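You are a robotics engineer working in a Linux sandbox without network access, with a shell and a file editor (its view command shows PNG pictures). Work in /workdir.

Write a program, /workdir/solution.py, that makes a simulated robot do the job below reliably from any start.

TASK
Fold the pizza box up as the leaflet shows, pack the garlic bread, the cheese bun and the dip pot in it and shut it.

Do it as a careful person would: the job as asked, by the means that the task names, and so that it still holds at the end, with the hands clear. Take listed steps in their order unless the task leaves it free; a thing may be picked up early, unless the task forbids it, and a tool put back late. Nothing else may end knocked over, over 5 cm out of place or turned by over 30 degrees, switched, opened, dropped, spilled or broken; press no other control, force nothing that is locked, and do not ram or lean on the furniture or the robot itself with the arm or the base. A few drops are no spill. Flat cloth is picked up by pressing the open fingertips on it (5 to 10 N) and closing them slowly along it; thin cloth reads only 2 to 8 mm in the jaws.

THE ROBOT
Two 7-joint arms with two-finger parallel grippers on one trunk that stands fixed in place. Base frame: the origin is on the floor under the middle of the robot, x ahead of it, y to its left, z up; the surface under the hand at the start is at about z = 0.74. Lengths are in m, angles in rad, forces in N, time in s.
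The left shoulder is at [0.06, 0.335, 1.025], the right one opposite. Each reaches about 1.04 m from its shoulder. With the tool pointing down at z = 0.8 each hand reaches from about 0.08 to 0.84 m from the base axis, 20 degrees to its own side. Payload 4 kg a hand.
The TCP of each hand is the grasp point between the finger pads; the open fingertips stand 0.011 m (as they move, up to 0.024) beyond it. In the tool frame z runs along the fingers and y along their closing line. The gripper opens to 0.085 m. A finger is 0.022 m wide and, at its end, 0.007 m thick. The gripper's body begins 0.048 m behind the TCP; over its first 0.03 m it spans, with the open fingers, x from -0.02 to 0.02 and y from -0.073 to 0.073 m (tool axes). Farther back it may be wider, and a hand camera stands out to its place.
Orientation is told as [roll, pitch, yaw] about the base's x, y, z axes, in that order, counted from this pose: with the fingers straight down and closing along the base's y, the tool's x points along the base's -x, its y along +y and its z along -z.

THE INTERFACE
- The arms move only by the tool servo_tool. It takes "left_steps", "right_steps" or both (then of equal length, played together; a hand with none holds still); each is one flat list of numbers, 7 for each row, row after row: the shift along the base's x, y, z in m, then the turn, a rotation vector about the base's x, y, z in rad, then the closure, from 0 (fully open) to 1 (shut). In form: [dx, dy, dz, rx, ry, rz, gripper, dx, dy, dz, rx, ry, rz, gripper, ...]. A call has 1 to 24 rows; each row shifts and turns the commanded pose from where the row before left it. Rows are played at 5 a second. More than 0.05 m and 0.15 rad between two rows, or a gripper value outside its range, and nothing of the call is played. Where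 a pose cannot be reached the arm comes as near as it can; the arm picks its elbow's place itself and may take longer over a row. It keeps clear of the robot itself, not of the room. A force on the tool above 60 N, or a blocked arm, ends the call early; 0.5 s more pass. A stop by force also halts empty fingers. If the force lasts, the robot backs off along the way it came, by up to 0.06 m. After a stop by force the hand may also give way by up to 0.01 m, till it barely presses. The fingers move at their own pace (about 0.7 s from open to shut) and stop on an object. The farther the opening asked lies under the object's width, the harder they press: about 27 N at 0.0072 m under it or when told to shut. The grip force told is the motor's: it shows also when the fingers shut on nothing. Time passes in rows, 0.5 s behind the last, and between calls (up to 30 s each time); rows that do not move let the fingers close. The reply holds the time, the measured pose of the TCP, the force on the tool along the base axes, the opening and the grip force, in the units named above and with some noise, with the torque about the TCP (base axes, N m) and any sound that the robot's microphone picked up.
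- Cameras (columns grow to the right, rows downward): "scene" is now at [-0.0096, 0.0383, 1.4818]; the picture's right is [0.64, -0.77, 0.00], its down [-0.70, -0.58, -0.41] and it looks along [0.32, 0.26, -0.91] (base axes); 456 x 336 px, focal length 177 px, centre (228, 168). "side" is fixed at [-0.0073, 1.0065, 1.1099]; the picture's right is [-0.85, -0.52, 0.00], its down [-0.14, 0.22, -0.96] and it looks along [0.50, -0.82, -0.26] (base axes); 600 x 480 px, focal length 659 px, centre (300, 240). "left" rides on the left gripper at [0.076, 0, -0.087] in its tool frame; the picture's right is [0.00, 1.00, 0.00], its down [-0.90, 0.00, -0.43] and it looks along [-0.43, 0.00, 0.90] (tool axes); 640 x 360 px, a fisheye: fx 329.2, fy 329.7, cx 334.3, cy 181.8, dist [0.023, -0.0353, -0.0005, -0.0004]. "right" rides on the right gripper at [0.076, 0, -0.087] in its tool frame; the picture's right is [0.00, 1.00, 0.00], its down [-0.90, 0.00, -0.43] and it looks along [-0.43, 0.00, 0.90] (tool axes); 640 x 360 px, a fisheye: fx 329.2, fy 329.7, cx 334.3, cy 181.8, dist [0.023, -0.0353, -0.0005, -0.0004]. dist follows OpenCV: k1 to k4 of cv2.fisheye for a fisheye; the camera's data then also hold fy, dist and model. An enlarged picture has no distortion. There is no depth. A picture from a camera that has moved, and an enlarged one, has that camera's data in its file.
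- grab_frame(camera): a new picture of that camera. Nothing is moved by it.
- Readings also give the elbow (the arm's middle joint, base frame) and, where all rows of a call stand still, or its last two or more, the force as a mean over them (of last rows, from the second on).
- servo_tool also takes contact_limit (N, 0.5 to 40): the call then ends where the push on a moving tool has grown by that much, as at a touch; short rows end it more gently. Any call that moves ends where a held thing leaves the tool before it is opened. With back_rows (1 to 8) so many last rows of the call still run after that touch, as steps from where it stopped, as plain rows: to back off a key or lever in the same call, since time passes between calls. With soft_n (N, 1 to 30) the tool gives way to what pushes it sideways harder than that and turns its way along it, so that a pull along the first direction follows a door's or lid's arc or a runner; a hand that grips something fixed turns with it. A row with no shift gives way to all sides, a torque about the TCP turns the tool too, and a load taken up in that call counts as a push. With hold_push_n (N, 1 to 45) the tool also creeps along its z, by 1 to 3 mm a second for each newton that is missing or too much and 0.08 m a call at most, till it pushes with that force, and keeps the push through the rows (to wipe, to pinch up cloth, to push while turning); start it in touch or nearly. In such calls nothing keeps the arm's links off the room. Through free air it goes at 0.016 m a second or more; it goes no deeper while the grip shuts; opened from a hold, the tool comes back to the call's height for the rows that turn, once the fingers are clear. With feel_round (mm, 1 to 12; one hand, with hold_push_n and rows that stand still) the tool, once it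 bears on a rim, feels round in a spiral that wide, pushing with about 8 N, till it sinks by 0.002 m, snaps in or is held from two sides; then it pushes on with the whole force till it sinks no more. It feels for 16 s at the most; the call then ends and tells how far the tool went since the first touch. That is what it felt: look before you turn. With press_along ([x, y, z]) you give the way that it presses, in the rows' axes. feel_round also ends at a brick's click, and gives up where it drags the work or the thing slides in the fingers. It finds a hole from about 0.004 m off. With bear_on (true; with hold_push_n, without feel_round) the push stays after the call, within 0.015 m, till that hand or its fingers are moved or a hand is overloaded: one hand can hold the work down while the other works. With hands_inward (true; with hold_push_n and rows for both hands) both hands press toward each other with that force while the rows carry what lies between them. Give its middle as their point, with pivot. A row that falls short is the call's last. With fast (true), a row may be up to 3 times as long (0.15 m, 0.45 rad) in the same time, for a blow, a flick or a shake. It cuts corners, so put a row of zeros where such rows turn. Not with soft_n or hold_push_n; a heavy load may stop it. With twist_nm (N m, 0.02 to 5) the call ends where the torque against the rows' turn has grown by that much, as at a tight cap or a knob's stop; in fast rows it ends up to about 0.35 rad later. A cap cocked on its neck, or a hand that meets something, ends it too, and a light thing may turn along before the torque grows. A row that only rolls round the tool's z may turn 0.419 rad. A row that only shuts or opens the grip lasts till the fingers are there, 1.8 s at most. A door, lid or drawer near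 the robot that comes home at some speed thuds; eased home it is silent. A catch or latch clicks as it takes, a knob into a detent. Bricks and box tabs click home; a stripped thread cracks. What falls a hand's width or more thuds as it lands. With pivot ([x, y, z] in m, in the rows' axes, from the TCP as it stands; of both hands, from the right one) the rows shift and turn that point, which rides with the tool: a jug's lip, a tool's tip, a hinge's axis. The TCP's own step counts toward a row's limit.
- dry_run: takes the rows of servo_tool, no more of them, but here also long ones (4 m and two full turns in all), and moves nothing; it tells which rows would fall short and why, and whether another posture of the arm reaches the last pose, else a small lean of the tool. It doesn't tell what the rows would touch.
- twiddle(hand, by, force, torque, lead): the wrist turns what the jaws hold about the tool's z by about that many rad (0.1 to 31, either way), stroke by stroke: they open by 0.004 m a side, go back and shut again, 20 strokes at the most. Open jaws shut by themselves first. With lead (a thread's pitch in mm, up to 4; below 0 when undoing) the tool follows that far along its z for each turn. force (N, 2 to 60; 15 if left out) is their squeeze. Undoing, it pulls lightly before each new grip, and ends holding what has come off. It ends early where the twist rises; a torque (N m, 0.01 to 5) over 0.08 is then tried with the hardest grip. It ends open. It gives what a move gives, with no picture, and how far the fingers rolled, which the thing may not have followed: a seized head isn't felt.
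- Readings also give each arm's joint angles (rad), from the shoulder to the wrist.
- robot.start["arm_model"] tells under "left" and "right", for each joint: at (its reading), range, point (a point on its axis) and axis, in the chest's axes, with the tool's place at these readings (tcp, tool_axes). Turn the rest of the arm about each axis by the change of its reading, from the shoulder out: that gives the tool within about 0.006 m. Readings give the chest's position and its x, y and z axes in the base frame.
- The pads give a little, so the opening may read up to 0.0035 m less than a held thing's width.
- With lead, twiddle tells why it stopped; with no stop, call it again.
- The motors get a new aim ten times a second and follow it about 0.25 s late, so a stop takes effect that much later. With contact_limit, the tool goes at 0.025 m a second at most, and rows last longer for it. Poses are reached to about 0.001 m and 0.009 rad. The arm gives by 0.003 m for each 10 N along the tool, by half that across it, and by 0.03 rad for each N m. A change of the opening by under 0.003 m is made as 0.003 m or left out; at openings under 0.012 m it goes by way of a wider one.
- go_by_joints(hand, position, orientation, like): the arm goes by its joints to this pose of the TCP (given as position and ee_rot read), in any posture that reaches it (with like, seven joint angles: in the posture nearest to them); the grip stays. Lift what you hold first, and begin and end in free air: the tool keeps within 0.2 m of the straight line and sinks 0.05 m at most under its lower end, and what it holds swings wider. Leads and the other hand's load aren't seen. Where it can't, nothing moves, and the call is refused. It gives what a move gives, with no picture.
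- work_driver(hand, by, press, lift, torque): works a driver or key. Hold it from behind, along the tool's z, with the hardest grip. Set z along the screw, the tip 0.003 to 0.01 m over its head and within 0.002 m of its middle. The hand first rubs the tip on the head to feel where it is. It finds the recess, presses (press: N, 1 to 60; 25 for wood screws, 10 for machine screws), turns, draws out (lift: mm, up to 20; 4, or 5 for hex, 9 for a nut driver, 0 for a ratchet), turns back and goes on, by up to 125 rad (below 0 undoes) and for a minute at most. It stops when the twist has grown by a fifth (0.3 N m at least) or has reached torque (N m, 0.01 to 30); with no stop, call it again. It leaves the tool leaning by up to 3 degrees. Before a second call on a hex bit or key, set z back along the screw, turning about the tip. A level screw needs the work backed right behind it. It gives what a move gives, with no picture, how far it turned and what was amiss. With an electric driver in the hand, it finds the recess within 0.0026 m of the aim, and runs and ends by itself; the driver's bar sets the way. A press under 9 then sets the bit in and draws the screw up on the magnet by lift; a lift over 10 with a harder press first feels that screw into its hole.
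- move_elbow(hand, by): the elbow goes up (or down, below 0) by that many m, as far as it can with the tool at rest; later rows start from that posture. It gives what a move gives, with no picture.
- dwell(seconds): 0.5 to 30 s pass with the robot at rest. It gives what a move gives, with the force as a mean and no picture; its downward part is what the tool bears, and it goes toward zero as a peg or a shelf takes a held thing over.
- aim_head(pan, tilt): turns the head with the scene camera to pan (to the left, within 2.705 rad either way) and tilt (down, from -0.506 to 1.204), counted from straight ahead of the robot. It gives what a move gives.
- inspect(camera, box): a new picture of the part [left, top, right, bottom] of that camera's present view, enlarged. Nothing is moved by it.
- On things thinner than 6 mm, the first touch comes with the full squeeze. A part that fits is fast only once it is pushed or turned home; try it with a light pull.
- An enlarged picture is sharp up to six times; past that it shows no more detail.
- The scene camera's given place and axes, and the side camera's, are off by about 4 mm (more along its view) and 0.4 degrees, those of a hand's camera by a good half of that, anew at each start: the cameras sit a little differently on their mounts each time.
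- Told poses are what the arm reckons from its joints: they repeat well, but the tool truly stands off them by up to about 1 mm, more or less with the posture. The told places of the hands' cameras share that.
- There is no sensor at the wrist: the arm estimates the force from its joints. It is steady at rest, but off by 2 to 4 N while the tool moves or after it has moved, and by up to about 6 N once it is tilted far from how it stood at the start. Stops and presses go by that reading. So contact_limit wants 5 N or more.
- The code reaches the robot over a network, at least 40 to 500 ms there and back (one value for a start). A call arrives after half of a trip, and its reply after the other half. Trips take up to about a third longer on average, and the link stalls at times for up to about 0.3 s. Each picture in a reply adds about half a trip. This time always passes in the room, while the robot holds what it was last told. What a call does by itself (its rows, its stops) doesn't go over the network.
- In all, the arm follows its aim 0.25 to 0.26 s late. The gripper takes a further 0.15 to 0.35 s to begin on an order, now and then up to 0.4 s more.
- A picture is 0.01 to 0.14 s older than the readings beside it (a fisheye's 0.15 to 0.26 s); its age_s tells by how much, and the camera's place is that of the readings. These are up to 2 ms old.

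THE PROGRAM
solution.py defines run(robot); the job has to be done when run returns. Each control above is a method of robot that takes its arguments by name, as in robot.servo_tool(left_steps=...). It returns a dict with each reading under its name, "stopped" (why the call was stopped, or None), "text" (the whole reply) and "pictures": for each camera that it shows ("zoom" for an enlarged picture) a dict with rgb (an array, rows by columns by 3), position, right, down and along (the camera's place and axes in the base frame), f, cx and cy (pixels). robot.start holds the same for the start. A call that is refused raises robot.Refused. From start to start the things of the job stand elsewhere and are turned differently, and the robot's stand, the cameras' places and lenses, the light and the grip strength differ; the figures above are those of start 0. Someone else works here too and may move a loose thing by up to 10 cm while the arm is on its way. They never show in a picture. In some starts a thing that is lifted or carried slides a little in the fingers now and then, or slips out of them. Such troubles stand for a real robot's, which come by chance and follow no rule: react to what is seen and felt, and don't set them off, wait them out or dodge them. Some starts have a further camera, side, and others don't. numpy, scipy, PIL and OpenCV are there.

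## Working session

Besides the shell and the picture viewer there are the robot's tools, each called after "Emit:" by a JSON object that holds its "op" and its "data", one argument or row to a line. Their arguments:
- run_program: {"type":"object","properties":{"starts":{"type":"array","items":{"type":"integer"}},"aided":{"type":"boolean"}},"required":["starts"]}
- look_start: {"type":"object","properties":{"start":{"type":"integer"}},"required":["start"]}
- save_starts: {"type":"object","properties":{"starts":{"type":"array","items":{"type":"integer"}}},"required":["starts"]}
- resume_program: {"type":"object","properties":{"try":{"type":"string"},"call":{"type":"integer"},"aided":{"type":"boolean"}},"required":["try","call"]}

Start 0 reads:
clock: 0.0
left_position: [0.5344, 0.5304, 0.9768]
left_ee_rot: [0.0, -0.002, 0.001]
left_contact_force: [0.0, 0.0, 0.0]
left_moment: [0.0, 0.0, 0.0]
left_opening: 0.0853
left_grasp_force: 0.1
left_joint angles: [0.023, 0.609, 0.745, 1.374, -0.414, 1.316, -2.409]
left_elbow: [0.3041, 0.332, 1.368]
right_position: [0.3747, -0.0331, 1.0431]
right_ee_rot: [0.0, 0.0, 0.0]
right_contact_force: [0.0, 0.0, 0.0]
right_moment: [0.0, 0.0, 0.0]
right_opening: 0.0853
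right_grasp_force: 0.1
right_joint angles: [0.677, 0.311, -0.105, 1.497, 0.033, 1.335, 2.356]
right_elbow: [0.163, -0.254, 1.4259]
chest position: [-0.0001, 0.0, 1.0247]
chest axes: [[1.0, 0.0, 0.0], [0.0, 1.0, 0.0], [0.0, 0.0, 1.0]]
head pan, tilt: [0.689, 1.15]
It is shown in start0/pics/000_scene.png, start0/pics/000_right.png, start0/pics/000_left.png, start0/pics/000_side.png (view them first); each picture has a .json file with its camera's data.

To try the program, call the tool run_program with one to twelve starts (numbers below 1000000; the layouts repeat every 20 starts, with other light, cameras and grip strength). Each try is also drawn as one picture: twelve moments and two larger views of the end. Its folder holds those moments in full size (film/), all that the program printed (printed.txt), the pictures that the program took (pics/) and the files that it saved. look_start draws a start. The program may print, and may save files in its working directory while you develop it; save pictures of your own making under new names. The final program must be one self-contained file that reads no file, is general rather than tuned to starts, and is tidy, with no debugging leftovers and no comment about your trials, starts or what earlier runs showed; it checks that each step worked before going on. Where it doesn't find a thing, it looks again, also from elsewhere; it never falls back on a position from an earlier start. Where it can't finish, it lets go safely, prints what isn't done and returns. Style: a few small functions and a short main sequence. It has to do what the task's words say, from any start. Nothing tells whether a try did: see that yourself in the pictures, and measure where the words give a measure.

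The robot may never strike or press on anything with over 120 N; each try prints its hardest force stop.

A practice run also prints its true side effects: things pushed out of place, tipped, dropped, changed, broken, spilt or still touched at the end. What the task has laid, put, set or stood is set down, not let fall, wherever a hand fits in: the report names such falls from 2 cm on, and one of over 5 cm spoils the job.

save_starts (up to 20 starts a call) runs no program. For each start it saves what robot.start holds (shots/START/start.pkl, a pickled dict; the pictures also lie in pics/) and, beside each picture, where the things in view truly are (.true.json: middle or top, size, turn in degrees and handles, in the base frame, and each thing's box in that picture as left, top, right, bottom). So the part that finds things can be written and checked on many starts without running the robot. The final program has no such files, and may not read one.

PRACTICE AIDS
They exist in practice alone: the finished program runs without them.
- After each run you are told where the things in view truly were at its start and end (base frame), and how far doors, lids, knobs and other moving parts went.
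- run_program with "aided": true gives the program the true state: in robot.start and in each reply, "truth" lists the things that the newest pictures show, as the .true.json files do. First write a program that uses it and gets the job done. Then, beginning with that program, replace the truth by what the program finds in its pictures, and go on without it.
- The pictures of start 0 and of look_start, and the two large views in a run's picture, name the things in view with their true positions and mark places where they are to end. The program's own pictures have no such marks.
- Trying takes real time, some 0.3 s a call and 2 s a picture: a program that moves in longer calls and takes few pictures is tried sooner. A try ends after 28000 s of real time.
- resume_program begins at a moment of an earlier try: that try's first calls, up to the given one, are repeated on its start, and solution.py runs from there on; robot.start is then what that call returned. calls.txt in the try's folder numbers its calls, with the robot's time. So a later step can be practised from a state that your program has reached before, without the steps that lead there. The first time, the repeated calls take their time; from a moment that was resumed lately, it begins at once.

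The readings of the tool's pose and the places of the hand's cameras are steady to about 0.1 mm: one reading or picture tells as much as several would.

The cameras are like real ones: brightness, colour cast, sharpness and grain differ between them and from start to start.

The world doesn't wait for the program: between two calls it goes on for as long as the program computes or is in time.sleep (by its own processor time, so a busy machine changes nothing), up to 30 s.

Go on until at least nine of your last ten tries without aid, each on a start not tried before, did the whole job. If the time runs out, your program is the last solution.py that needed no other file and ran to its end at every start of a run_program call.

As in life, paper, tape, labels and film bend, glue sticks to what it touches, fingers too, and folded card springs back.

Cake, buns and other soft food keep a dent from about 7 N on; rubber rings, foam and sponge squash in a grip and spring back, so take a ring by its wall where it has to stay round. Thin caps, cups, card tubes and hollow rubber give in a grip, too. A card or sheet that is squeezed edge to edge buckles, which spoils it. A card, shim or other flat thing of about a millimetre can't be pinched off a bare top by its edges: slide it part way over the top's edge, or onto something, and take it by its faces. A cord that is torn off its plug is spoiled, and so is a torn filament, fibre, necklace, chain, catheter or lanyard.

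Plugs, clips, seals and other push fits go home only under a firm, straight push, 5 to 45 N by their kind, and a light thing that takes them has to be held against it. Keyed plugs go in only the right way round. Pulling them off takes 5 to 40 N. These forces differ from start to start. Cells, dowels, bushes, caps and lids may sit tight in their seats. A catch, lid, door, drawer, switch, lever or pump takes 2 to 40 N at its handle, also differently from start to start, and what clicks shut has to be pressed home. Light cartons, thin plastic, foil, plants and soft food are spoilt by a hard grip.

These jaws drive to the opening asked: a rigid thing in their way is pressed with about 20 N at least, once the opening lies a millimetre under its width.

```bash
cd /workdir && ls -laR . | head -50 && cat start0/pics/*.json && nproc && free -g && python3 -c "import cv2, numpy, scipy; print(cv2.__version__, numpy.__version__, scipy.__version__)"
```

```text
.:
total 16
drwxr-xr-x  4 agent agent 4096 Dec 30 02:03 .
drwxr-xr-x 22 root  root  4096 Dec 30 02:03 ..
drwxr-xr-x  2 agent agent 4096 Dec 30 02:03 pics
drwxr-xr-x  3 agent agent 4096 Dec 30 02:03 start0

./pics:
total 8
drwxr-xr-x 2 agent agent 4096 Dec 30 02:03 .
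drwxr-xr-x 4 agent agent 4096 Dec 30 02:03 ..

./start0:
total 12
drwxr-xr-x 3 agent agent 4096 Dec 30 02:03 .
drwxr-xr-x 4 agent agent 4096 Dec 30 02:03 ..
drwxr-xr-x 2 agent agent 4096 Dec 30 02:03 pics

./start0/pics:
total 1284
drwxr-xr-x 2 agent agent   4096 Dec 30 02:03 .
drwxr-xr-x 3 agent agent   4096 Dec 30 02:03 ..
-rw-r--r-- 1 agent agent    270 Jan  1  1970 000_left.json
-rw-r--r-- 1 agent agent 269563 Jan  1  1970 000_left.png
-rw-r--r-- 1 agent agent    272 Jan  1  1970 000_right.json
-rw-r--r-- 1 agent agent 331890 Jan  1  1970 000_right.png
-rw-r--r-- 1 agent agent    198 Jan  1  1970 000_scene.json
-rw-r--r-- 1 agent agent 261297 Jan  1  1970 000_scene.png
-rw-r--r-- 1 agent agent    200 Jan  1  1970 000_side.json
-rw-r--r-- 1 agent agent 420693 Jan  1  1970 000_side.png
{"position": [0.4577, 0.5302, 1.0632], "right": [-0.0015, 1.0, 0.0019], "down": [0.901, 0.0005, 0.4339], "along": [0.4339, 0.0024, -0.901], "f": 329.2, "cx": 334.3, "cy": 181.8, "fy": 329.7, "dist": [0.023, -0.0353, -0.0005, -0.0004], "model": "fisheye", "age_s": 0.194}{"position": [0.2992, -0.0326, 1.1295], "right": [-0.0009, 1.0, 0.0023], "down": [0.902, -0.0001, 0.4318], "along": [0.4318, 0.0024, -0.902], "f": 329.2, "cx": 334.3, "cy": 181.8, "fy": 329.7, "dist": [0.023, -0.0353, -0.0005, -0.0004], "model": "fisheye", "age_s": 0.193}{"position": [-0.0096, 0.0383, 1.4818], "right": [0.6366, -0.7712, 0.0], "down": [-0.7037, -0.5809, -0.409], "along": [0.3154, 0.2604, -0.9125], "f": 177.2, "cx": 228.0, "cy": 168.0, "age_s": 0.118}{"position": [-0.0073, 1.0065, 1.1099], "right": [-0.8525, -0.5226, 0.0], "down": [-0.1375, 0.2243, -0.9648], "along": [0.5042, -0.8225, -0.2631], "f": 659.4, "cx": 300.0, "cy": 240.0, "age_s": 0.122}2
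               total        used        free      shared  buff/cache   available
Mem:               3           0           3           0           0           3
Swap:              0           0           0
4.12.0 2.3.5 1.16.1
```

View /workdir/start0/pics/000_scene.png

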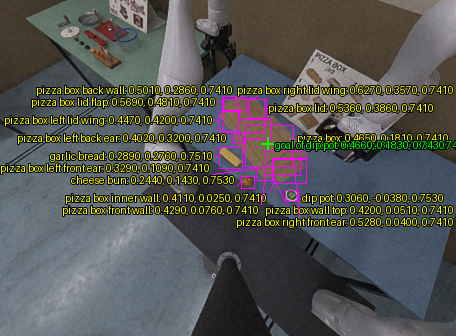

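View /workdir/start0/pics/000_right.png

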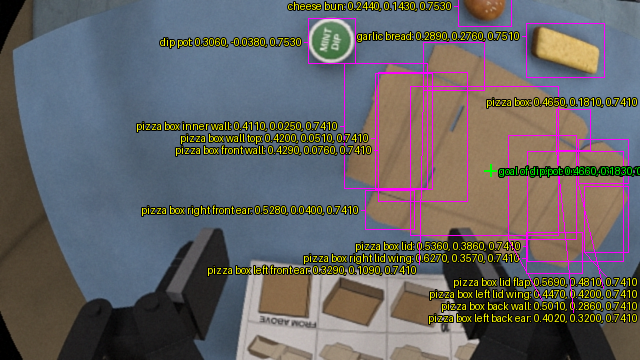

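View /workdir/start0/pics/000_left.png

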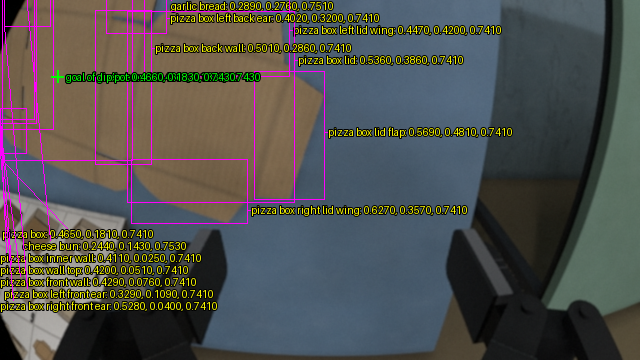

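View /workdir/start0/pics/000_side.png

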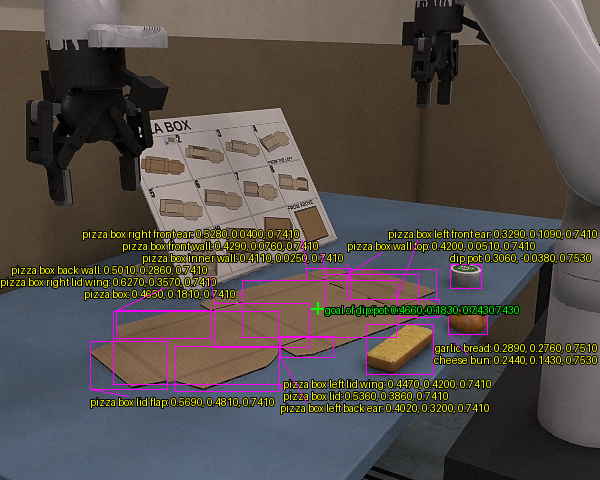

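Emit:
{"op": "save_starts", "data": {
  "starts": [0,1,2,3,4,5,6,7,8,9,10,11,12,13,14,15,16,17,18,19]
}}

```text
shots/0: start.pkl, pics/000_scene.true.json, pics/000_right.true.json, pics/000_left.true.json, pics/000_side.true.json
shots/1: start.pkl, pics/000_scene.true.json, pics/000_right.true.json, pics/000_left.true.json, pics/000_side.true.json
shots/2: start.pkl, pics/000_scene.true.json, pics/000_right.true.json, pics/000_left.true.json, pics/000_side.true.json
shots/3: start.pkl, pics/000_scene.true.json, pics/000_right.true.json, pics/000_left.true.json, pics/000_side.true.json
shots/4: start.pkl, pics/000_scene.true.json, pics/000_right.true.json, pics/000_left.true.json, pics/000_side.true.json
shots/5: start.pkl, pics/000_scene.true.json, pics/000_right.true.json, pics/000_left.true.json, pics/000_side.true.json
shots/6: start.pkl, pics/000_scene.true.json, pics/000_right.true.json, pics/000_left.true.json, pics/000_side.true.json
shots/7: start.pkl, pics/000_scene.true.json, pics/000_right.true.json, pics/000_left.true.json, pics/000_side.true.json
shots/8: start.pkl, pics/000_scene.true.json, pics/000_right.true.json, pics/000_left.true.json, pics/000_side.true.json
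shots/9: start.pkl, pics/000_scene.true.json, pics/000_right.true.json, pics/000_left.true.json, pics/000_side.true.json
shots/10: start.pkl, pics/000_scene.true.json, pics/000_right.true.json, pics/000_left.true.json, pics/000_side.true.json
shots/11: start.pkl, pics/000_scene.true.json, pics/000_right.true.json, pics/000_left.true.json, pics/000_side.true.json
shots/12: start.pkl, pics/000_scene.true.json, pics/000_right.true.json, pics/000_left.true.json, pics/000_side.true.json
shots/13: start.pkl, pics/000_scene.true.json, pics/000_right.true.json, pics/000_left.true.json, pics/000_side.true.json
shots/14: start.pkl, pics/000_scene.true.json, pics/000_right.true.json, pics/000_left.true.json, pics/000_side.true.json
shots/15: start.pkl, pics/000_scene.true.json, pics/000_right.true.json, pics/000_left.true.json, pics/000_side.true.json
shots/16: start.pkl, pics/000_scene.true.json, pics/000_right.true.json, pics/000_left.true.json, pics/000_side.true.json
shots/17: start.pkl, pics/000_scene.true.json, pics/000_right.true.json, pics/000_left.true.json, pics/000_side.true.json
shots/18: start.pkl, pics/000_scene.true.json, pics/000_right.true.json, pics/000_left.true.json, pics/000_side.true.json
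shots/19: start.pkl, pics/000_scene.true.json, pics/000_right.true.json, pics/000_left.true.json, pics/000_side.true.json
```

```bash
cd /workdir && ls shots/0/pics && python3 -c "
import json
for c in ['scene','right']:
    d=json.load(open(f'shots/0/pics/000_{c}.true.json'))
    print(type(d))
    for t in (d if isinstance(d,list) else d.items()): print(t)
    print()
import pickle
s=pickle.load(open('shots/0/start.pkl','rb'))
for k,v in s.items():
    if k!='pictures': print(k, ':', v)
print({k:list(v.keys()) for k,v in s['pictures'].items()})
"
```

```text
000_left.json
000_left.png
000_left.true.json
000_right.json
000_right.png
000_right.true.json
000_scene.json
000_scene.png
000_scene.true.json
000_side.json
000_side.png
000_side.true.json
<class 'dict'>
('time_s', 0.0)
('things', [{'name': 'pizza box', 'centre': [0.465, 0.181, 0.741], 'size': [0.163, 0.173, 0.003], 'yaw': -19.0, 'tilt': 0, 'foot_top_z': [0.74, 0.743], 'box': [245, 125, 293, 166]}, {'name': 'garlic bread', 'centre': [0.289, 0.276, 0.751], 'size': [0.118, 0.042, 0.022], 'yaw': -94.0, 'tilt': 0, 'foot_top_z': [0.74, 0.762], 'box': [219, 147, 242, 168]}, {'name': 'pizza box inside', 'top': [0.466, 0.183, 0.743], 'size': [0.136, 0.136], 'yaw': -19.0}, {'name': 'cheese bun', 'centre': [0.244, 0.143, 0.753], 'size': [0.054, 0.054, 0.026], 'yaw': -46.0, 'tilt': 0, 'foot_top_z': [0.74, 0.766], 'box': [241, 176, 254, 188]}, {'name': 'dip pot', 'centre': [0.306, -0.038, 0.753], 'size': [0.05, 0.05, 0.027], 'yaw': 166.0, 'tilt': 0, 'foot_top_z': [0.74, 0.767], 'box': [285, 190, 298, 201]}, {'name': 'pizza box lid flap', 'centre': [0.569, 0.481, 0.741], 'handles': [[0.573, 0.493, 0.741]], 'moves': 'turns', 'axis': [0.95, -0.33, 0.0], 'pivot': [0.562, 0.462, 0.741], 'now': 0.0, 'shut_open': [90.0, 0.0], 'box':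 [222, 96, 246, 110]}, {'name': 'pizza box left lid wing', 'centre': [0.447, 0.42, 0.741], 'handles': [[0.437, 0.434, 0.741]], 'moves': 'turns', 'axis': [0.33, 0.95, 0.0], 'pivot': [0.463, 0.411, 0.741], 'now': 0.0, 'shut_open': [90.0, 0.0], 'box': [219, 111, 239, 131]}, {'name': 'pizza box lid', 'centre': [0.536, 0.386, 0.741], 'moves': 'turns', 'axis': [0.95, -0.33, 0.0], 'pivot': [0.509, 0.308, 0.741], 'now': 0.0, 'shut_open': [90.0, 0.0], 'box': [223, 99, 264, 132]}, {'name': 'pizza box right lid wing', 'centre': [0.627, 0.357, 0.741], 'handles': [[0.644, 0.363, 0.741]], 'moves': 'turns', 'axis': [-0.33, -0.95, 0.0], 'pivot': [0.609, 0.36, 0.741], 'now': 0.0, 'shut_open': [90.0, 0.0], 'box': [248, 99, 266, 118]}, {'name': 'pizza box inner wall', 'centre': [0.411, 0.025, 0.741], 'handles': [[0.406, 0.01, 0.741]], 'moves': 'turns', 'axis': [-0.95, 0.33, 0.0], 'pivot': [0.419, 0.048, 0.741], 'now': 0.0, 'shut_open': [90.0, 0.0], 'box': [273, 159, 306, 183]}, {'name': 'pizza box wall top', 'centre': [0.42, 0.051, 0.741], 'moves': 'turns', 'axis': [-0.95, 0.33, 0.0], 'pivot': [0.421, 0.054, 0.741], 'now': -0.0, 'shut_open': [90.0, 0.0], 'box': [272, 158, 300, 175]}, {'name': 'pizza box front wall', 'centre': [0.429, 0.076, 0.741], 'moves': 'turns', 'axis': [-0.95, 0.33, 0.0], 'pivot': [0.437, 0.099, 0.741], 'now': -0.0, 'shut_open': [90.0, 0.0], 'box': [265, 150, 300, 175]}, {'name': 'pizza box left front ear', 'centre': [0.329, 0.109, 0.741], 'handles': [[0.331, 0.085, 0.741]], 'moves': 'turns', 'axis': [-0.95, 0.33, 0.0], 'pivot': [0.338, 0.137, 0.741], 'now': -0.0, 'shut_open': [90.0, 0.0], 'box': [257, 166, 272, 180]}, {'name': 'pizza box back wall', 'centre': [0.501, 0.286, 0.741], 'moves': 'turns', 'axis': [0.95, -0.33, 0.0], 'pivot': [0.494, 0.263, 0.741], 'now': -0.0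, 'shut_open': [90.0, 0.0], 'box': [239, 119, 271, 139]}, {'name': 'pizza box left back ear', 'centre': [0.402, 0.32, 0.741], 'handles': [[0.417, 0.336, 0.741]], 'moves': 'turns', 'axis': [0.95, -0.33, 0.0], 'pivot': [0.392, 0.295, 0.741], 'now': 0.0, 'shut_open': [90.0, 0.0], 'box': [233, 132, 244, 143]}, {'name': 'pizza box right front ear', 'centre': [0.528, 0.04, 0.741], 'handles': [[0.517, 0.02, 0.741]], 'moves': 'turns', 'axis': [-0.95, 0.33, 0.0], 'pivot': [0.539, 0.068, 0.741], 'now': -0.0, 'shut_open': [90.0, 0.0], 'box': [293, 145, 306, 158]}])

<class 'dict'>
('time_s', 0.0)
('things', [{'name': 'pizza box', 'centre': [0.465, 0.181, 0.741], 'size': [0.163, 0.173, 0.003], 'yaw': -19.0, 'tilt': 0, 'foot_top_z': [0.74, 0.743], 'box': [410, 86, 558, 235]}, {'name': 'garlic bread', 'centre': [0.289, 0.276, 0.751], 'size': [0.118, 0.042, 0.022], 'yaw': -94.0, 'tilt': 0, 'foot_top_z': [0.74, 0.762], 'box': [526, 23, 604, 77]}, {'name': 'pizza box inside', 'top': [0.466, 0.183, 0.743], 'size': [0.136, 0.136], 'yaw': -19.0}, {'name': 'cheese bun', 'centre': [0.244, 0.143, 0.753], 'size': [0.054, 0.054, 0.026], 'yaw': -46.0, 'tilt': 0, 'foot_top_z': [0.74, 0.766], 'box': [458, -26, 511, 26]}, {'name': 'dip pot', 'centre': [0.306, -0.038, 0.753], 'size': [0.05, 0.05, 0.027], 'yaw': 166.0, 'tilt': 0, 'foot_top_z': [0.74, 0.767], 'box': [308, 18, 355, 63]}, {'name': 'pizza box lid flap', 'centre': [0.569, 0.481, 0.741], 'handles': [[0.573, 0.493, 0.741]], 'moves': 'turns', 'axis': [0.95, -0.33, 0.0], 'pivot': [0.562, 0.462, 0.741], 'now': 0.0, 'shut_open': [90.0, 0.0], 'box': [584, 186, 628, 252]}, {'name': 'pizza box left lid wing', 'centre': [0.447, 0.42, 0.741], 'handles': [[0.437, 0.434, 0.741]], 'moves': 'turns', 'axis': [0.33, 0.95, 0.0], 'pivot': [0.463, 0.411, 0.741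], 'now': 0.0, 'shut_open': [90.0, 0.0], 'box': [578, 139, 628, 183]}, {'name': 'pizza box lid', 'centre': [0.536, 0.386, 0.741], 'moves': 'turns', 'axis': [0.95, -0.33, 0.0], 'pivot': [0.509, 0.308, 0.741], 'now': 0.0, 'shut_open': [90.0, 0.0], 'box': [527, 151, 623, 261]}, {'name': 'pizza box right lid wing', 'centre': [0.627, 0.357, 0.741], 'handles': [[0.644, 0.363, 0.741]], 'moves': 'turns', 'axis': [-0.33, -0.95, 0.0], 'pivot': [0.609, 0.36, 0.741], 'now': 0.0, 'shut_open': [90.0, 0.0], 'box': [526, 232, 582, 273]}, {'name': 'pizza box inner wall', 'centre': [0.411, 0.025, 0.741], 'handles': [[0.406, 0.01, 0.741]], 'moves': 'turns', 'axis': [-0.95, 0.33, 0.0], 'pivot': [0.419, 0.048, 0.741], 'now': 0.0, 'shut_open': [90.0, 0.0], 'box': [344, 63, 427, 188]}, {'name': 'pizza box wall top', 'centre': [0.42, 0.051, 0.741], 'moves': 'turns', 'axis': [-0.95, 0.33, 0.0], 'pivot': [0.421, 0.054, 0.741], 'now': -0.0, 'shut_open': [90.0, 0.0], 'box': [375, 73, 432, 189]}, {'name': 'pizza box front wall', 'centre': [0.429, 0.076, 0.741], 'moves': 'turns', 'axis': [-0.95, 0.33, 0.0], 'pivot': [0.437, 0.099, 0.741], 'now': -0.0, 'shut_open': [90.0, 0.0], 'box': [378, 72, 467, 201]}, {'name': 'pizza box left front ear', 'centre': [0.329, 0.109, 0.741], 'handles': [[0.331, 0.085, 0.741]], 'moves': 'turns', 'axis': [-0.95, 0.33, 0.0], 'pivot': [0.338, 0.137, 0.741], 'now': -0.0, 'shut_open': [90.0, 0.0], 'box': [423, 42, 484, 90]}, {'name': 'pizza box back wall', 'centre': [0.501, 0.286, 0.741], 'moves': 'turns', 'axis': [0.95, -0.33, 0.0], 'pivot': [0.494, 0.263, 0.741], 'now': -0.0, 'shut_open': [90.0, 0.0], 'box': [508, 135, 576, 239]}, {'name': 'pizza box left back ear', 'centre': [0.402, 0.32, 0.741], 'handles': [[0.417, 0.336, 0.741]], 'moves': 'turns', 'axis': [0.95, -0.33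, 0.0], 'pivot': [0.392, 0.295, 0.741], 'now': 0.0, 'shut_open': [90.0, 0.0], 'box': [556, 109, 590, 150]}, {'name': 'pizza box right front ear', 'centre': [0.528, 0.04, 0.741], 'handles': [[0.517, 0.02, 0.741]], 'moves': 'turns', 'axis': [-0.95, 0.33, 0.0], 'pivot': [0.539, 0.068, 0.741], 'now': -0.0, 'shut_open': [90.0, 0.0], 'box': [365, 190, 414, 229]}])

stopped : None
text : clock: 0.0
left_position: [0.5344, 0.5304, 0.9768]
left_ee_rot: [0.0, -0.002, 0.001]
left_contact_force: [0.0, 0.0, 0.0]
left_moment: [0.0, 0.0, 0.0]
left_opening: 0.0853
left_grasp_force: 0.1
left_joint angles: [0.023, 0.609, 0.745, 1.374, -0.414, 1.316, -2.409]
left_elbow: [0.3041, 0.332, 1.368]
right_position: [0.3747, -0.0331, 1.0431]
right_ee_rot: [0.0, 0.0, 0.0]
right_contact_force: [0.0, 0.0, 0.0]
right_moment: [0.0, 0.0, 0.0]
right_opening: 0.0853
right_grasp_force: 0.1
right_joint angles: [0.677, 0.311, -0.105, 1.497, 0.033, 1.335, 2.356]
right_elbow: [0.163, -0.254, 1.4259]
chest position: [-0.0001, 0.0, 1.0247]
chest axes: [[1.0, 0.0, 0.0], [0.0, 1.0, 0.0], [0.0, 0.0, 1.0]]
head pan, tilt: [0.689, 1.15]
clock : 0.0
left_position : [0.5344, 0.5304, 0.9768]
left_ee_rot : [0.0, -0.002, 0.001]
left_contact_force : [0.0, 0.0, 0.0]
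left_moment : [0.0, 0.0, 0.0]
left_opening : 0.0853
left_grasp_force : 0.1
left_joint angles : [0.023, 0.609, 0.745, 1.374, -0.414, 1.316, -2.409]
left_elbow : [0.3041, 0.332, 1.368]
right_position : [0.3747, -0.0331, 1.0431]
right_ee_rot : [0.0, 0.0, 0.0]
right_contact_force : [0.0, 0.0, 0.0]
right_moment : [0.0, 0.0, 0.0]
right_opening : 0.0853
right_grasp_force : 0.1
right_joint angles : [0.677, 0.311, -0.105, 1.497, 0.033, 1.335, 2.356]
right_elbow : [0.163, -0.254, 1.4259]
chest position : [-0.0001, 0.0, 1.0247]
chest axes : [[1.0, 0.0, 0.0], [0.0, 1.0, 0.0], [0.0, 0.0, 1.0]]
head pan, tilt : [0.689, 1.15]
arm_model : {'left': {'at': [0.02234, 0.60825, 0.74473, 1.3727, -0.41312, 1.31633, -2.40803], 'range': [[-3.05433, 3.05433], [-2.19911, 2.19911], [-3.05433, 3.05433], [0.03491, 2.53073], [-3.05433, 3.05433], [-2.04204, 2.04204], [-3.05433, 3.05433]], 'point': [[0.06, 0.33, -0.1284], [0.0601, 0.3354, 0.0], [0.1805, 0.3391, 0.1726], [0.3041, 0.3316, 0.3428], [0.4573, 0.462, 0.2882], [0.5336, 0.5306, 0.2616], [0.534, 0.5304, 0.0942]], 'axis': [[0.0, 0.0, -1.0], [0.0223, 0.9998, 0.0], [0.5713, -0.0128, 0.8206], [-0.5396, 0.7475, 0.3873], [0.7187, 0.6486, -0.2505], [-0.6703, 0.7421, -0.0015], [0.0019, -0.0003, -1.0]], 'slides': [False, False, False, False, False, False, False], 'tcp': [0.5343, 0.5304, -0.0479], 'tool_axes': [[-1.0, -0.001, -0.0019], [-0.001, 1.0, -0.0003], [0.0019, -0.0003, -1.0]]}, 'right': {'at': [0.67684, 0.31084, -0.10542, 1.49697, 0.03281, 1.3357, 2.35689], 'range': [[-3.05433, 3.05433], [-2.19911, 2.19911], [-3.05433, 3.05433], [0.03491, 2.53073], [-3.05433, 3.05433], [-2.04204, 2.04204], [-3.05433, 3.05433]], 'point': [[0.06, -0.33, -0.1284], [0.0634, -0.3342, 0.0], [0.1175, -0.2989, 0.2003], [0.1632, -0.254, 0.4008], [0.3021, -0.1062, 0.3524],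 [0.3749, -0.0333, 0.3278], [0.3747, -0.0331, 0.1603]], 'axis': [[0.0, 0.0, 1.0], [-0.6264, 0.7795, 0.0], [-0.2384, -0.1916, -0.9521], [-0.701, 0.7125, 0.0322], [-0.6879, -0.6873, 0.2331], [-0.7068, 0.7074, 0.0002], [0.0003, -0.0001, 1.0]], 'slides': [False, False, False, False, False, False, False], 'tcp': [0.3747, -0.0331, 0.0182], 'tool_axes': [[-1.0, -0.0001, 0.0003], [-0.0001, 1.0, 0.0001], [-0.0003, 0.0001, -1.0]]}}
{'scene': ['position', 'right', 'down', 'along', 'f', 'cx', 'cy', 'age_s', 'rgb'], 'right': ['position', 'right', 'down', 'along', 'f', 'cx', 'cy', 'fy', 'dist', 'model', 'age_s', 'rgb'], 'left': ['position', 'right', 'down', 'along', 'f', 'cx', 'cy', 'fy', 'dist', 'model', 'age_s', 'rgb'], 'side': ['position', 'right', 'down', 'along', 'f', 'cx', 'cy', 'age_s', 'rgb']}
```

```bash
cd /workdir && mkdir -p dev && cat > dev/summ.py <<'E'
import json, pickle, numpy as np
for s in range(20):
    st=pickle.load(open(f'shots/{s}/start.pkl','rb'))
    T={}
    for c in ['scene','right','left','side']:
        try: d=json.load(open(f'shots/{s}/pics/000_{c}.true.json'))
        except: continue
        for t in d['things']: T[t['name']]=t
    b=T['pizza box']
    print(s, 'box',b['centre'],b['size'],b['yaw'], 'L',st['left_position'],'R',st['right_position'], 'chest', st['chest position'], list(st['pictures']))
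    for n in ['garlic bread','cheese bun','dip pot']:
        print('    ',n,T[n]['centre'],T[n]['size'],T[n]['yaw'])
    print('    ',[n for n in T if not n.startswith('pizza box') and n not in ['garlic bread','cheese bun','dip pot']], len(T))
E
python3 dev/summ.py
python3 -c "
from PIL import Image
ims=[Image.open(f'shots/{s}/pics/000_scene.png') for s in range(20)]
W=Image.new('RGB',(456*4,336*5))
for i,im in enumerate(ims): W.paste(im,((i%4)*456,(i//4)*336))
W.save('dev/scenes.png')
"
```

```text
0 box [0.465, 0.181, 0.741] [0.163, 0.173, 0.003] -19.0 L [0.5344, 0.5304, 0.9768] R [0.3747, -0.0331, 1.0431] chest [-0.0001, 0.0, 1.0247] ['scene', 'right', 'left', 'side']
     garlic bread [0.289, 0.276, 0.751] [0.118, 0.042, 0.022] -94.0
     cheese bun [0.244, 0.143, 0.753] [0.054, 0.054, 0.026] -46.0
     dip pot [0.306, -0.038, 0.753] [0.05, 0.05, 0.027] 166.0
     [] 16
1 box [0.669, -0.014, 0.741] [0.163, 0.173, 0.003] -178.0 L [0.4836, 0.2481, 1.0564] R [0.4855, -0.2442, 1.0546] chest [-0.0001, 0.0002, 1.0249] ['scene', 'right', 'left', 'side']
     garlic bread [0.487, 0.177, 0.751] [0.118, 0.042, 0.022] 25.0
     cheese bun [0.43, 0.066, 0.753] [0.054, 0.054, 0.026] -160.0
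     dip pot [0.447, -0.147, 0.753] [0.05, 0.05, 0.027] -94.0
     [] 16
2 box [0.633, -0.053, 0.741] [0.163, 0.173, 0.003] 168.0 L [0.5097, 0.1873, 1.0486] R [0.505, -0.2008, 1.0401] chest [0.0001, 0.0001, 1.0247] ['scene', 'right', 'left', 'side']
     garlic bread [0.469, 0.117, 0.751] [0.118, 0.042, 0.022] -92.0
     cheese bun [0.426, -0.019, 0.753] [0.054, 0.054, 0.026] 141.0
     dip pot [0.43, -0.161, 0.753] [0.05, 0.05, 0.027] 55.0
     [] 16
3 box [0.484, -0.042, 0.741] [0.163, 0.173, 0.003] -161.0 L [0.4429, 0.1228, 1.045] R [0.4749, -0.265, 1.0049] chest [0.0, -0.0, 1.0249] ['scene', 'right', 'left', 'side']
     garlic bread [0.404, 0.215, 0.751] [0.118, 0.042, 0.022] -82.0
     cheese bun [0.286, -0.094, 0.753] [0.054, 0.054, 0.026] 84.0
     dip pot [0.315, -0.179, 0.753] [0.05, 0.05, 0.027] 63.0
     [] 16
4 box [0.573, 0.148, 0.741] [0.163, 0.173, 0.003] 28.0 L [0.492, 0.2299, 1.0254] R [0.5041, -0.2036, 0.9856] chest [-0.0001, -0.0, 1.0246] ['scene', 'right', 'left', 'side']
     garlic bread [0.373, 0.185, 0.751] [0.118, 0.042, 0.022] -73.0
     cheese bun [0.467, -0.105, 0.753] [0.054, 0.054, 0.026] 22.0
     dip pot [0.411, -0.246, 0.753] [0.05, 0.05, 0.027] -47.0
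     [] 16
5 box [0.664, -0.052, 0.741] [0.163, 0.173, 0.003] -180.0 L [0.4402, 0.133, 1.0483] R [0.5604, -0.3637, 1.0025] chest [-0.0002, -0.0, 1.0247] ['scene', 'right', 'left', 'side']
     garlic bread [0.465, 0.168, 0.751] [0.118, 0.042, 0.022] 45.0
     cheese bun [0.464, -0.123, 0.753] [0.054, 0.054, 0.026] 86.0
     dip pot [0.429, -0.321, 0.753] [0.05, 0.05, 0.027] -31.0
     [] 16
6 box [0.497, 0.044, 0.741] [0.163, 0.173, 0.003] -172.0 L [0.4947, 0.2261, 1.0133] R [0.4475, -0.1072, 1.0509] chest [-0.0002, -0.0001, 1.0248] ['scene', 'right', 'left', 'side']
     garlic bread [0.406, 0.319, 0.751] [0.118, 0.042, 0.022] 70.0
     cheese bun [0.319, 0.005, 0.753] [0.054, 0.054, 0.026] 13.0
     dip pot [0.346, -0.17, 0.753] [0.05, 0.05, 0.027] -59.0
     [] 16
7 box [0.526, -0.073, 0.741] [0.163, 0.173, 0.003] 178.0 L [0.4328, 0.1568, 1.0792] R [0.4702, -0.2732, 1.0674] chest [0.0, 0.0, 1.025] ['scene', 'right', 'left', 'side']
     garlic bread [0.349, 0.13, 0.751] [0.118, 0.042, 0.022] -99.0
     cheese bun [0.342, -0.089, 0.753] [0.054, 0.054, 0.026] -100.0
     dip pot [0.341, -0.173, 0.753] [0.05, 0.05, 0.027] 42.0
     [] 16
8 box [0.463, 0.09, 0.741] [0.163, 0.173, 0.003] -174.0 L [0.504, 0.2027, 0.9978] R [0.4977, -0.2182, 1.0396] chest [-0.0001, -0.0, 1.0248] ['scene', 'right', 'left', 'side']
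     garlic bread [0.236, 0.094, 0.751] [0.118, 0.042, 0.022] -81.0
     cheese bun [0.253, -0.045, 0.753] [0.054, 0.054, 0.026] 25.0
     dip pot [0.229, -0.185, 0.753] [0.05, 0.05, 0.027] 29.0
     [] 16
9 box [0.588, -0.084, 0.741] [0.163, 0.173, 0.003] -170.0 L [0.4513, 0.0879, 1.0614] R [0.4936, -0.2285, 1.0098] chest [0.0001, -0.0002, 1.0247] ['scene', 'right', 'left', 'side']
     garlic bread [0.438, 0.129, 0.751] [0.118, 0.042, 0.022] -83.0
     cheese bun [0.421, -0.037, 0.753] [0.054, 0.054, 0.026] 175.0
     dip pot [0.438, -0.249, 0.753] [0.05, 0.05, 0.027] 177.0
     [] 16
10 box [0.626, -0.079, 0.741] [0.163, 0.173, 0.003] -8.0 L [0.4568, 0.0572, 0.9999] R [0.4776, -0.4064, 1.06] chest [0.0001, 0.0001, 1.0246] ['scene', 'right', 'left', 'side']
     garlic bread [0.449, -0.06, 0.751] [0.118, 0.042, 0.022] -124.0
     cheese bun [0.45, -0.186, 0.753] [0.054, 0.054, 0.026] -156.0
     dip pot [0.436, -0.271, 0.753] [0.05, 0.05, 0.027] 24.0
     [] 16
11 box [0.581, -0.094, 0.741] [0.163, 0.173, 0.003] 168.0 L [0.4416, 0.1275, 1.0671] R [0.4557, -0.2961, 1.0317] chest [0.0001, 0.0, 1.0247] ['scene', 'right', 'left', 'side']
     garlic bread [0.418, 0.065, 0.751] [0.118, 0.042, 0.022] -105.0
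     cheese bun [0.404, -0.244, 0.753] [0.054, 0.054, 0.026] 57.0
     dip pot [0.395, -0.066, 0.753] [0.05, 0.05, 0.027] 47.0
     [] 16
12 box [0.462, 0.018, 0.741] [0.163, 0.173, 0.003] -4.0 L [0.515, 0.1737, 0.9956] R [0.4834, -0.2486, 1.0403] chest [-0.0, 0.0001, 1.0248] ['scene', 'right', 'left', 'side']
     garlic bread [0.308, 0.176, 0.751] [0.118, 0.042, 0.022] -97.0
     cheese bun [0.381, -0.257, 0.753] [0.054, 0.054, 0.026] 124.0
     dip pot [0.282, -0.022, 0.753] [0.05, 0.05, 0.027] 155.0
     [] 16
13 box [0.601, -0.115, 0.741] [0.163, 0.173, 0.003] 164.0 L [0.521, 0.1543, 1.0347] R [0.4177, -0.1916, 1.0777] chest [0.0, -0.0, 1.0248] ['scene', 'right', 'left', 'side']
     garlic bread [0.468, 0.137, 0.751] [0.118, 0.042, 0.022] -71.0
     cheese bun [0.426, 0.003, 0.753] [0.054, 0.054, 0.026] 141.0
     dip pot [0.4, -0.163, 0.753] [0.05, 0.05, 0.027] -101.0
     [] 16
14 box [0.512, -0.015, 0.741] [0.163, 0.173, 0.003] 160.0 L [0.5201, 0.1587, 1.0092] R [0.4649, -0.2811, 1.0678] chest [0.0001, 0.0002, 1.0246] ['scene', 'right', 'left', 'side']
     garlic bread [0.337, 0.134, 0.751] [0.118, 0.042, 0.022] -73.0
     cheese bun [0.286, -0.088, 0.753] [0.054, 0.054, 0.026] -69.0
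     dip pot [0.28, -0.311, 0.753] [0.05, 0.05, 0.027] 108.0
     [] 16
15 box [0.549, 0.014, 0.741] [0.163, 0.173, 0.003] 163.0 L [0.47, 0.2731, 1.0668] R [0.5108, -0.1852, 1.0403] chest [-0.0002, -0.0001, 1.0247] ['scene', 'right', 'left', 'side']
     garlic bread [0.351, 0.239, 0.751] [0.118, 0.042, 0.022] -91.0
     cheese bun [0.346, 0.071, 0.753] [0.054, 0.054, 0.026] -39.0
     dip pot [0.339, -0.163, 0.753] [0.05, 0.05, 0.027] 104.0
     [] 16
16 box [0.423, -0.126, 0.741] [0.163, 0.173, 0.003] 165.0 L [0.4573, 0.047, 0.9823] R [0.5107, -0.4179, 1.0694] chest [-0.0, -0.0002, 1.0249] ['scene', 'right', 'left', 'side']
     garlic bread [0.322, 0.117, 0.751] [0.118, 0.042, 0.022] 102.0
     cheese bun [0.239, -0.111, 0.753] [0.054, 0.054, 0.026] -23.0
     dip pot [0.212, -0.236, 0.753] [0.05, 0.05, 0.027] 104.0
     ['leaflet'] 16
17 box [0.588, 0.139, 0.741] [0.163, 0.173, 0.003] 164.0 L [0.526, 0.3408, 1.0062] R [0.3749, -0.0374, 1.029] chest [-0.0001, -0.0001, 1.0248] ['scene', 'right', 'left', 'side']
     garlic bread [0.425, 0.228, 0.751] [0.118, 0.042, 0.022] -102.0
     cheese bun [0.377, 0.106, 0.753] [0.054, 0.054, 0.026] -54.0
     dip pot [0.334, -0.056, 0.753] [0.05, 0.05, 0.027] -36.0
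     [] 16
18 box [0.553, -0.122, 0.741] [0.163, 0.173, 0.003] -179.0 L [0.3761, 0.002, 1.0176] R [0.447, -0.4128, 1.0785] chest [-0.0, -0.0001, 1.0249] ['scene', 'right', 'left', 'side']
     garlic bread [0.412, 0.064, 0.751] [0.118, 0.042, 0.022] -112.0
     cheese bun [0.383, -0.305, 0.753] [0.054, 0.054, 0.026] -94.0
     dip pot [0.376, -0.221, 0.753] [0.05, 0.05, 0.027] 103.0
     [] 16
19 box [0.515, 0.169, 0.741] [0.163, 0.173, 0.003] 177.0 L [0.54, 0.4796, 0.9845] R [0.3752, -0.024, 1.0523] chest [-0.0001, 0.0001, 1.025] ['scene', 'right', 'left', 'side']
     garlic bread [0.323, 0.339, 0.751] [0.118, 0.042, 0.022] 79.0
     cheese bun [0.334, 0.025, 0.753] [0.054, 0.054, 0.026] -69.0
     dip pot [0.334, -0.16, 0.753] [0.05, 0.05, 0.027] -161.0
     [] 16
```

View /workdir/dev/scenes.png

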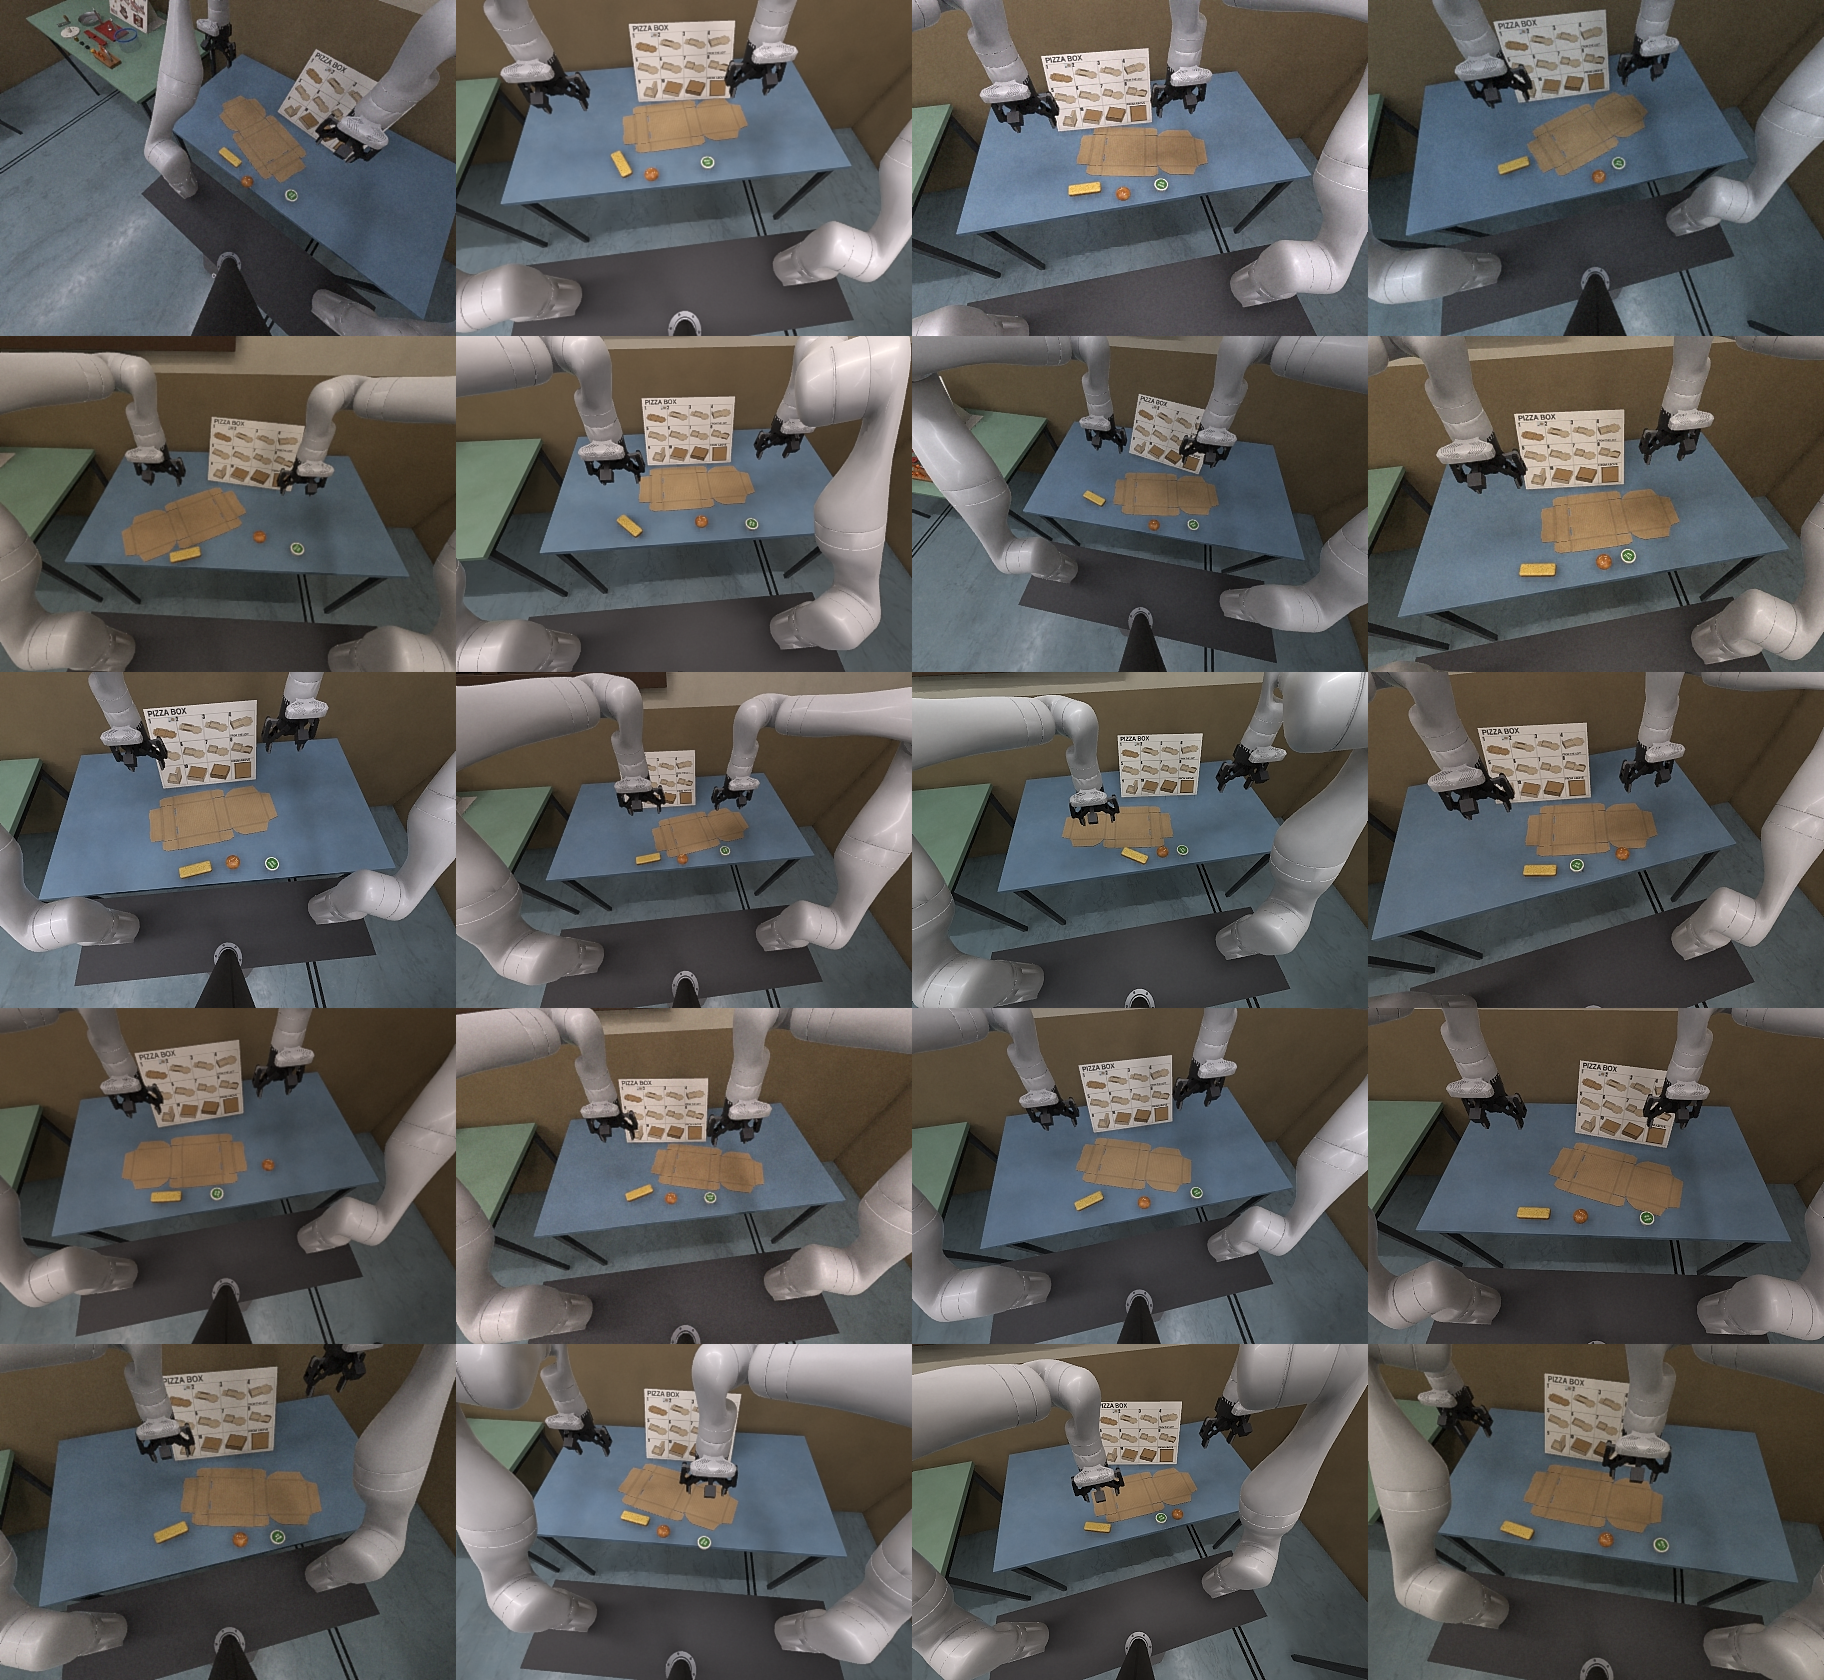

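```bash
cd /workdir && cat > solution.py <<'E'
import numpy as np
from PIL import Image
def run(robot):
    r = robot.inspect(camera='scene', box=[180,55,285,135])
    print(r['text'])
    z=r['pictures']['zoom']; print({k:v for k,v in z.items() if k!='rgb'}, z['rgb'].shape)
    Image.fromarray(z['rgb']).save('leaf_all.png')
    r = robot.inspect(camera='scene', box=[175,120,305,185])
    Image.fromarray(r['pictures']['zoom']['rgb']).save('blank_all.png')
    print(dir(robot))
E
python3 -c "
from PIL import Image
im=Image.open('shots/5/pics/000_scene.png'); im.resize((912,672),Image.LANCZOS).save('dev/t.png')"
```

```text
(no output)
```

Emit:
{"op": "run_program", "data": {
  "starts": [5],
  "aided": true
}}

```text
start 5: the program ran to its end; ended at 0 s after 2 calls; force stops 0; side effects: none; picture: runs/002_start5/film.png
truly, at the start (base frame, m): pizza box middle [0.664, -0.052, 0.741], turned -180.0 degrees; garlic bread middle [0.465, 0.168, 0.751], turned 45.0 degrees; pizza box inside top [0.664, -0.054, 0.743], turned -180.0 degrees; cheese bun middle [0.464, -0.123, 0.753], turned 86.0 degrees; dip pot middle [0.429, -0.321, 0.753], turned -31.0 degrees; pizza box right lid wing middle [0.569, -0.272, 0.741], turned to 0.0 degrees (shut 90.0, open 0.0); pizza box lid flap middle [0.666, -0.369, 0.741], turned to 0.0 degrees (shut 90.0, open 0.0); pizza box lid middle [0.665, -0.268, 0.741], turned to 0.0 degrees (shut 90.0, open 0.0); pizza box right back ear middle [0.559, -0.163, 0.741], turned to 0.0 degrees (shut 90.0, open 0.0); pizza box right front ear middle [0.557, 0.06, 0.741], turned to -0.0 degrees (shut 90.0, open 0.0); pizza box left lid wing middle [0.761, -0.271, 0.741], turned to 0.0 degrees (shut 90.0, open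 0.0); pizza box back wall middle [0.664, -0.163, 0.741], turned to -0.0 degrees (shut 90.0, open 0.0); pizza box right side middle [0.558, -0.053, 0.741], turned to 0.0 degrees (shut 90.0, open 0.0); pizza box inner wall middle [0.662, 0.113, 0.741], turned to 0.0 degrees (shut 90.0, open 0.0); pizza box wall top middle [0.663, 0.086, 0.741], turned to -0.0 degrees (shut 90.0, open 0.0); pizza box front wall middle [0.663, 0.059, 0.741], turned to -0.0 degrees (shut 90.0, open 0.0)
truly, at the end (base frame, m): pizza box middle [0.664, -0.052, 0.741], turned -180.0 degrees; garlic bread middle [0.465, 0.168, 0.751], turned 45.0 degrees; pizza box inside top [0.664, -0.054, 0.743], turned -180.0 degrees; cheese bun middle [0.464, -0.123, 0.753], turned 86.0 degrees; dip pot middle [0.429, -0.321, 0.753], turned -31.0 degrees; pizza box right lid wing middle [0.569, -0.272, 0.741], turned to 0.0 degrees (shut 90.0, open 0.0); pizza box lid flap middle [0.666, -0.369, 0.741], turned to 0.0 degrees (shut 90.0, open 0.0); pizza box lid middle [0.665, -0.268, 0.741], turned to 0.0 degrees (shut 90.0, open 0.0); pizza box right back ear middle [0.559, -0.163, 0.741], turned to 0.0 degrees (shut 90.0, open 0.0); pizza box right front ear middle [0.557, 0.06, 0.741], turned to -0.0 degrees (shut 90.0, open 0.0); pizza box left lid wing middle [0.761, -0.271, 0.741], turned to 0.0 degrees (shut 90.0, open 0.0); pizza box back wall middle [0.664, -0.163, 0.741], turned to -0.0 degrees (shut 90.0, open 0.0); pizza box right side middle [0.558, -0.053, 0.741], turned to 0.0 degrees (shut 90.0, open 0.0); pizza box inner wall middle [0.662, 0.113, 0.741], turned to 0.0 degrees (shut 90.0, open 0.0); pizza box wall top middle [0.663, 0.086, 0.741], turned to -0.0 degrees (shut 90.0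, open 0.0); pizza box front wall middle [0.663, 0.059, 0.741], turned to -0.0 degrees (shut 90.0, open 0.0)
truly, parts that move: pizza box right lid wing turns from 90 (shut) to 0 (open) degrees: 0 at the start, 0 to 0 on the way, 0 at the end; pizza box lid flap turns from 90 (shut) to 0 (open) degrees: 0 at the start, 0 to 0 on the way, 0 at the end; pizza box lid turns from 90 (shut) to 0 (open) degrees: 0 at the start, 0 to 0 on the way, 0 at the end; pizza box right back ear turns from 90 (shut) to 0 (open) degrees: 0 at the start, 0 to 0 on the way, 0 at the end; pizza box right front ear turns from 90 (shut) to 0 (open) degrees: -0 at the start, -0 to -0 on the way, -0 at the end; pizza box left lid wing turns from 90 (shut) to 0 (open) degrees: 0 at the start, 0 to 0 on the way, 0 at the end; pizza box back wall turns from 90 (shut) to 0 (open) degrees: -0 at the start, -0 to -0 on the way, -0 at the end; pizza box right side turns from 90 (shut) to 0 (open) degrees: 0 at the start, 0 to 0 on the way, 0 at the end
4.20 times; it has an f, cx and cy of its own
{'position': array([ 0.0179, -0.0062,  1.4961]), 'right': array([-0.0843, -0.9964,  0.    ]), 'down': array([-0.8025,  0.0679, -0.5927]), 'along': array([ 0.5906, -0.0499, -0.8054]), 'f': 892.6, 'cx': 209.1, 'cy': 474.6, 'age_s': 0.031} (336, 456, 3)
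['Refused', '__class__', '__delattr__', '__dict__', '__dir__', '__doc__', '__eq__', '__firstlineno__', '__format__', '__ge__', '__getattr__', '__getattribute__', '__getstate__', '__gt__', '__hash__', '__init__', '__init_subclass__', '__le__', '__lt__', '__module__', '__ne__', '__new__', '__reduce__', '__reduce_ex__', '__repr__', '__setattr__', '__sizeof__', '__static_attributes__', '__str__', '__subclasshook__', '__weakref__', '_answer', '_n', 'start']
```

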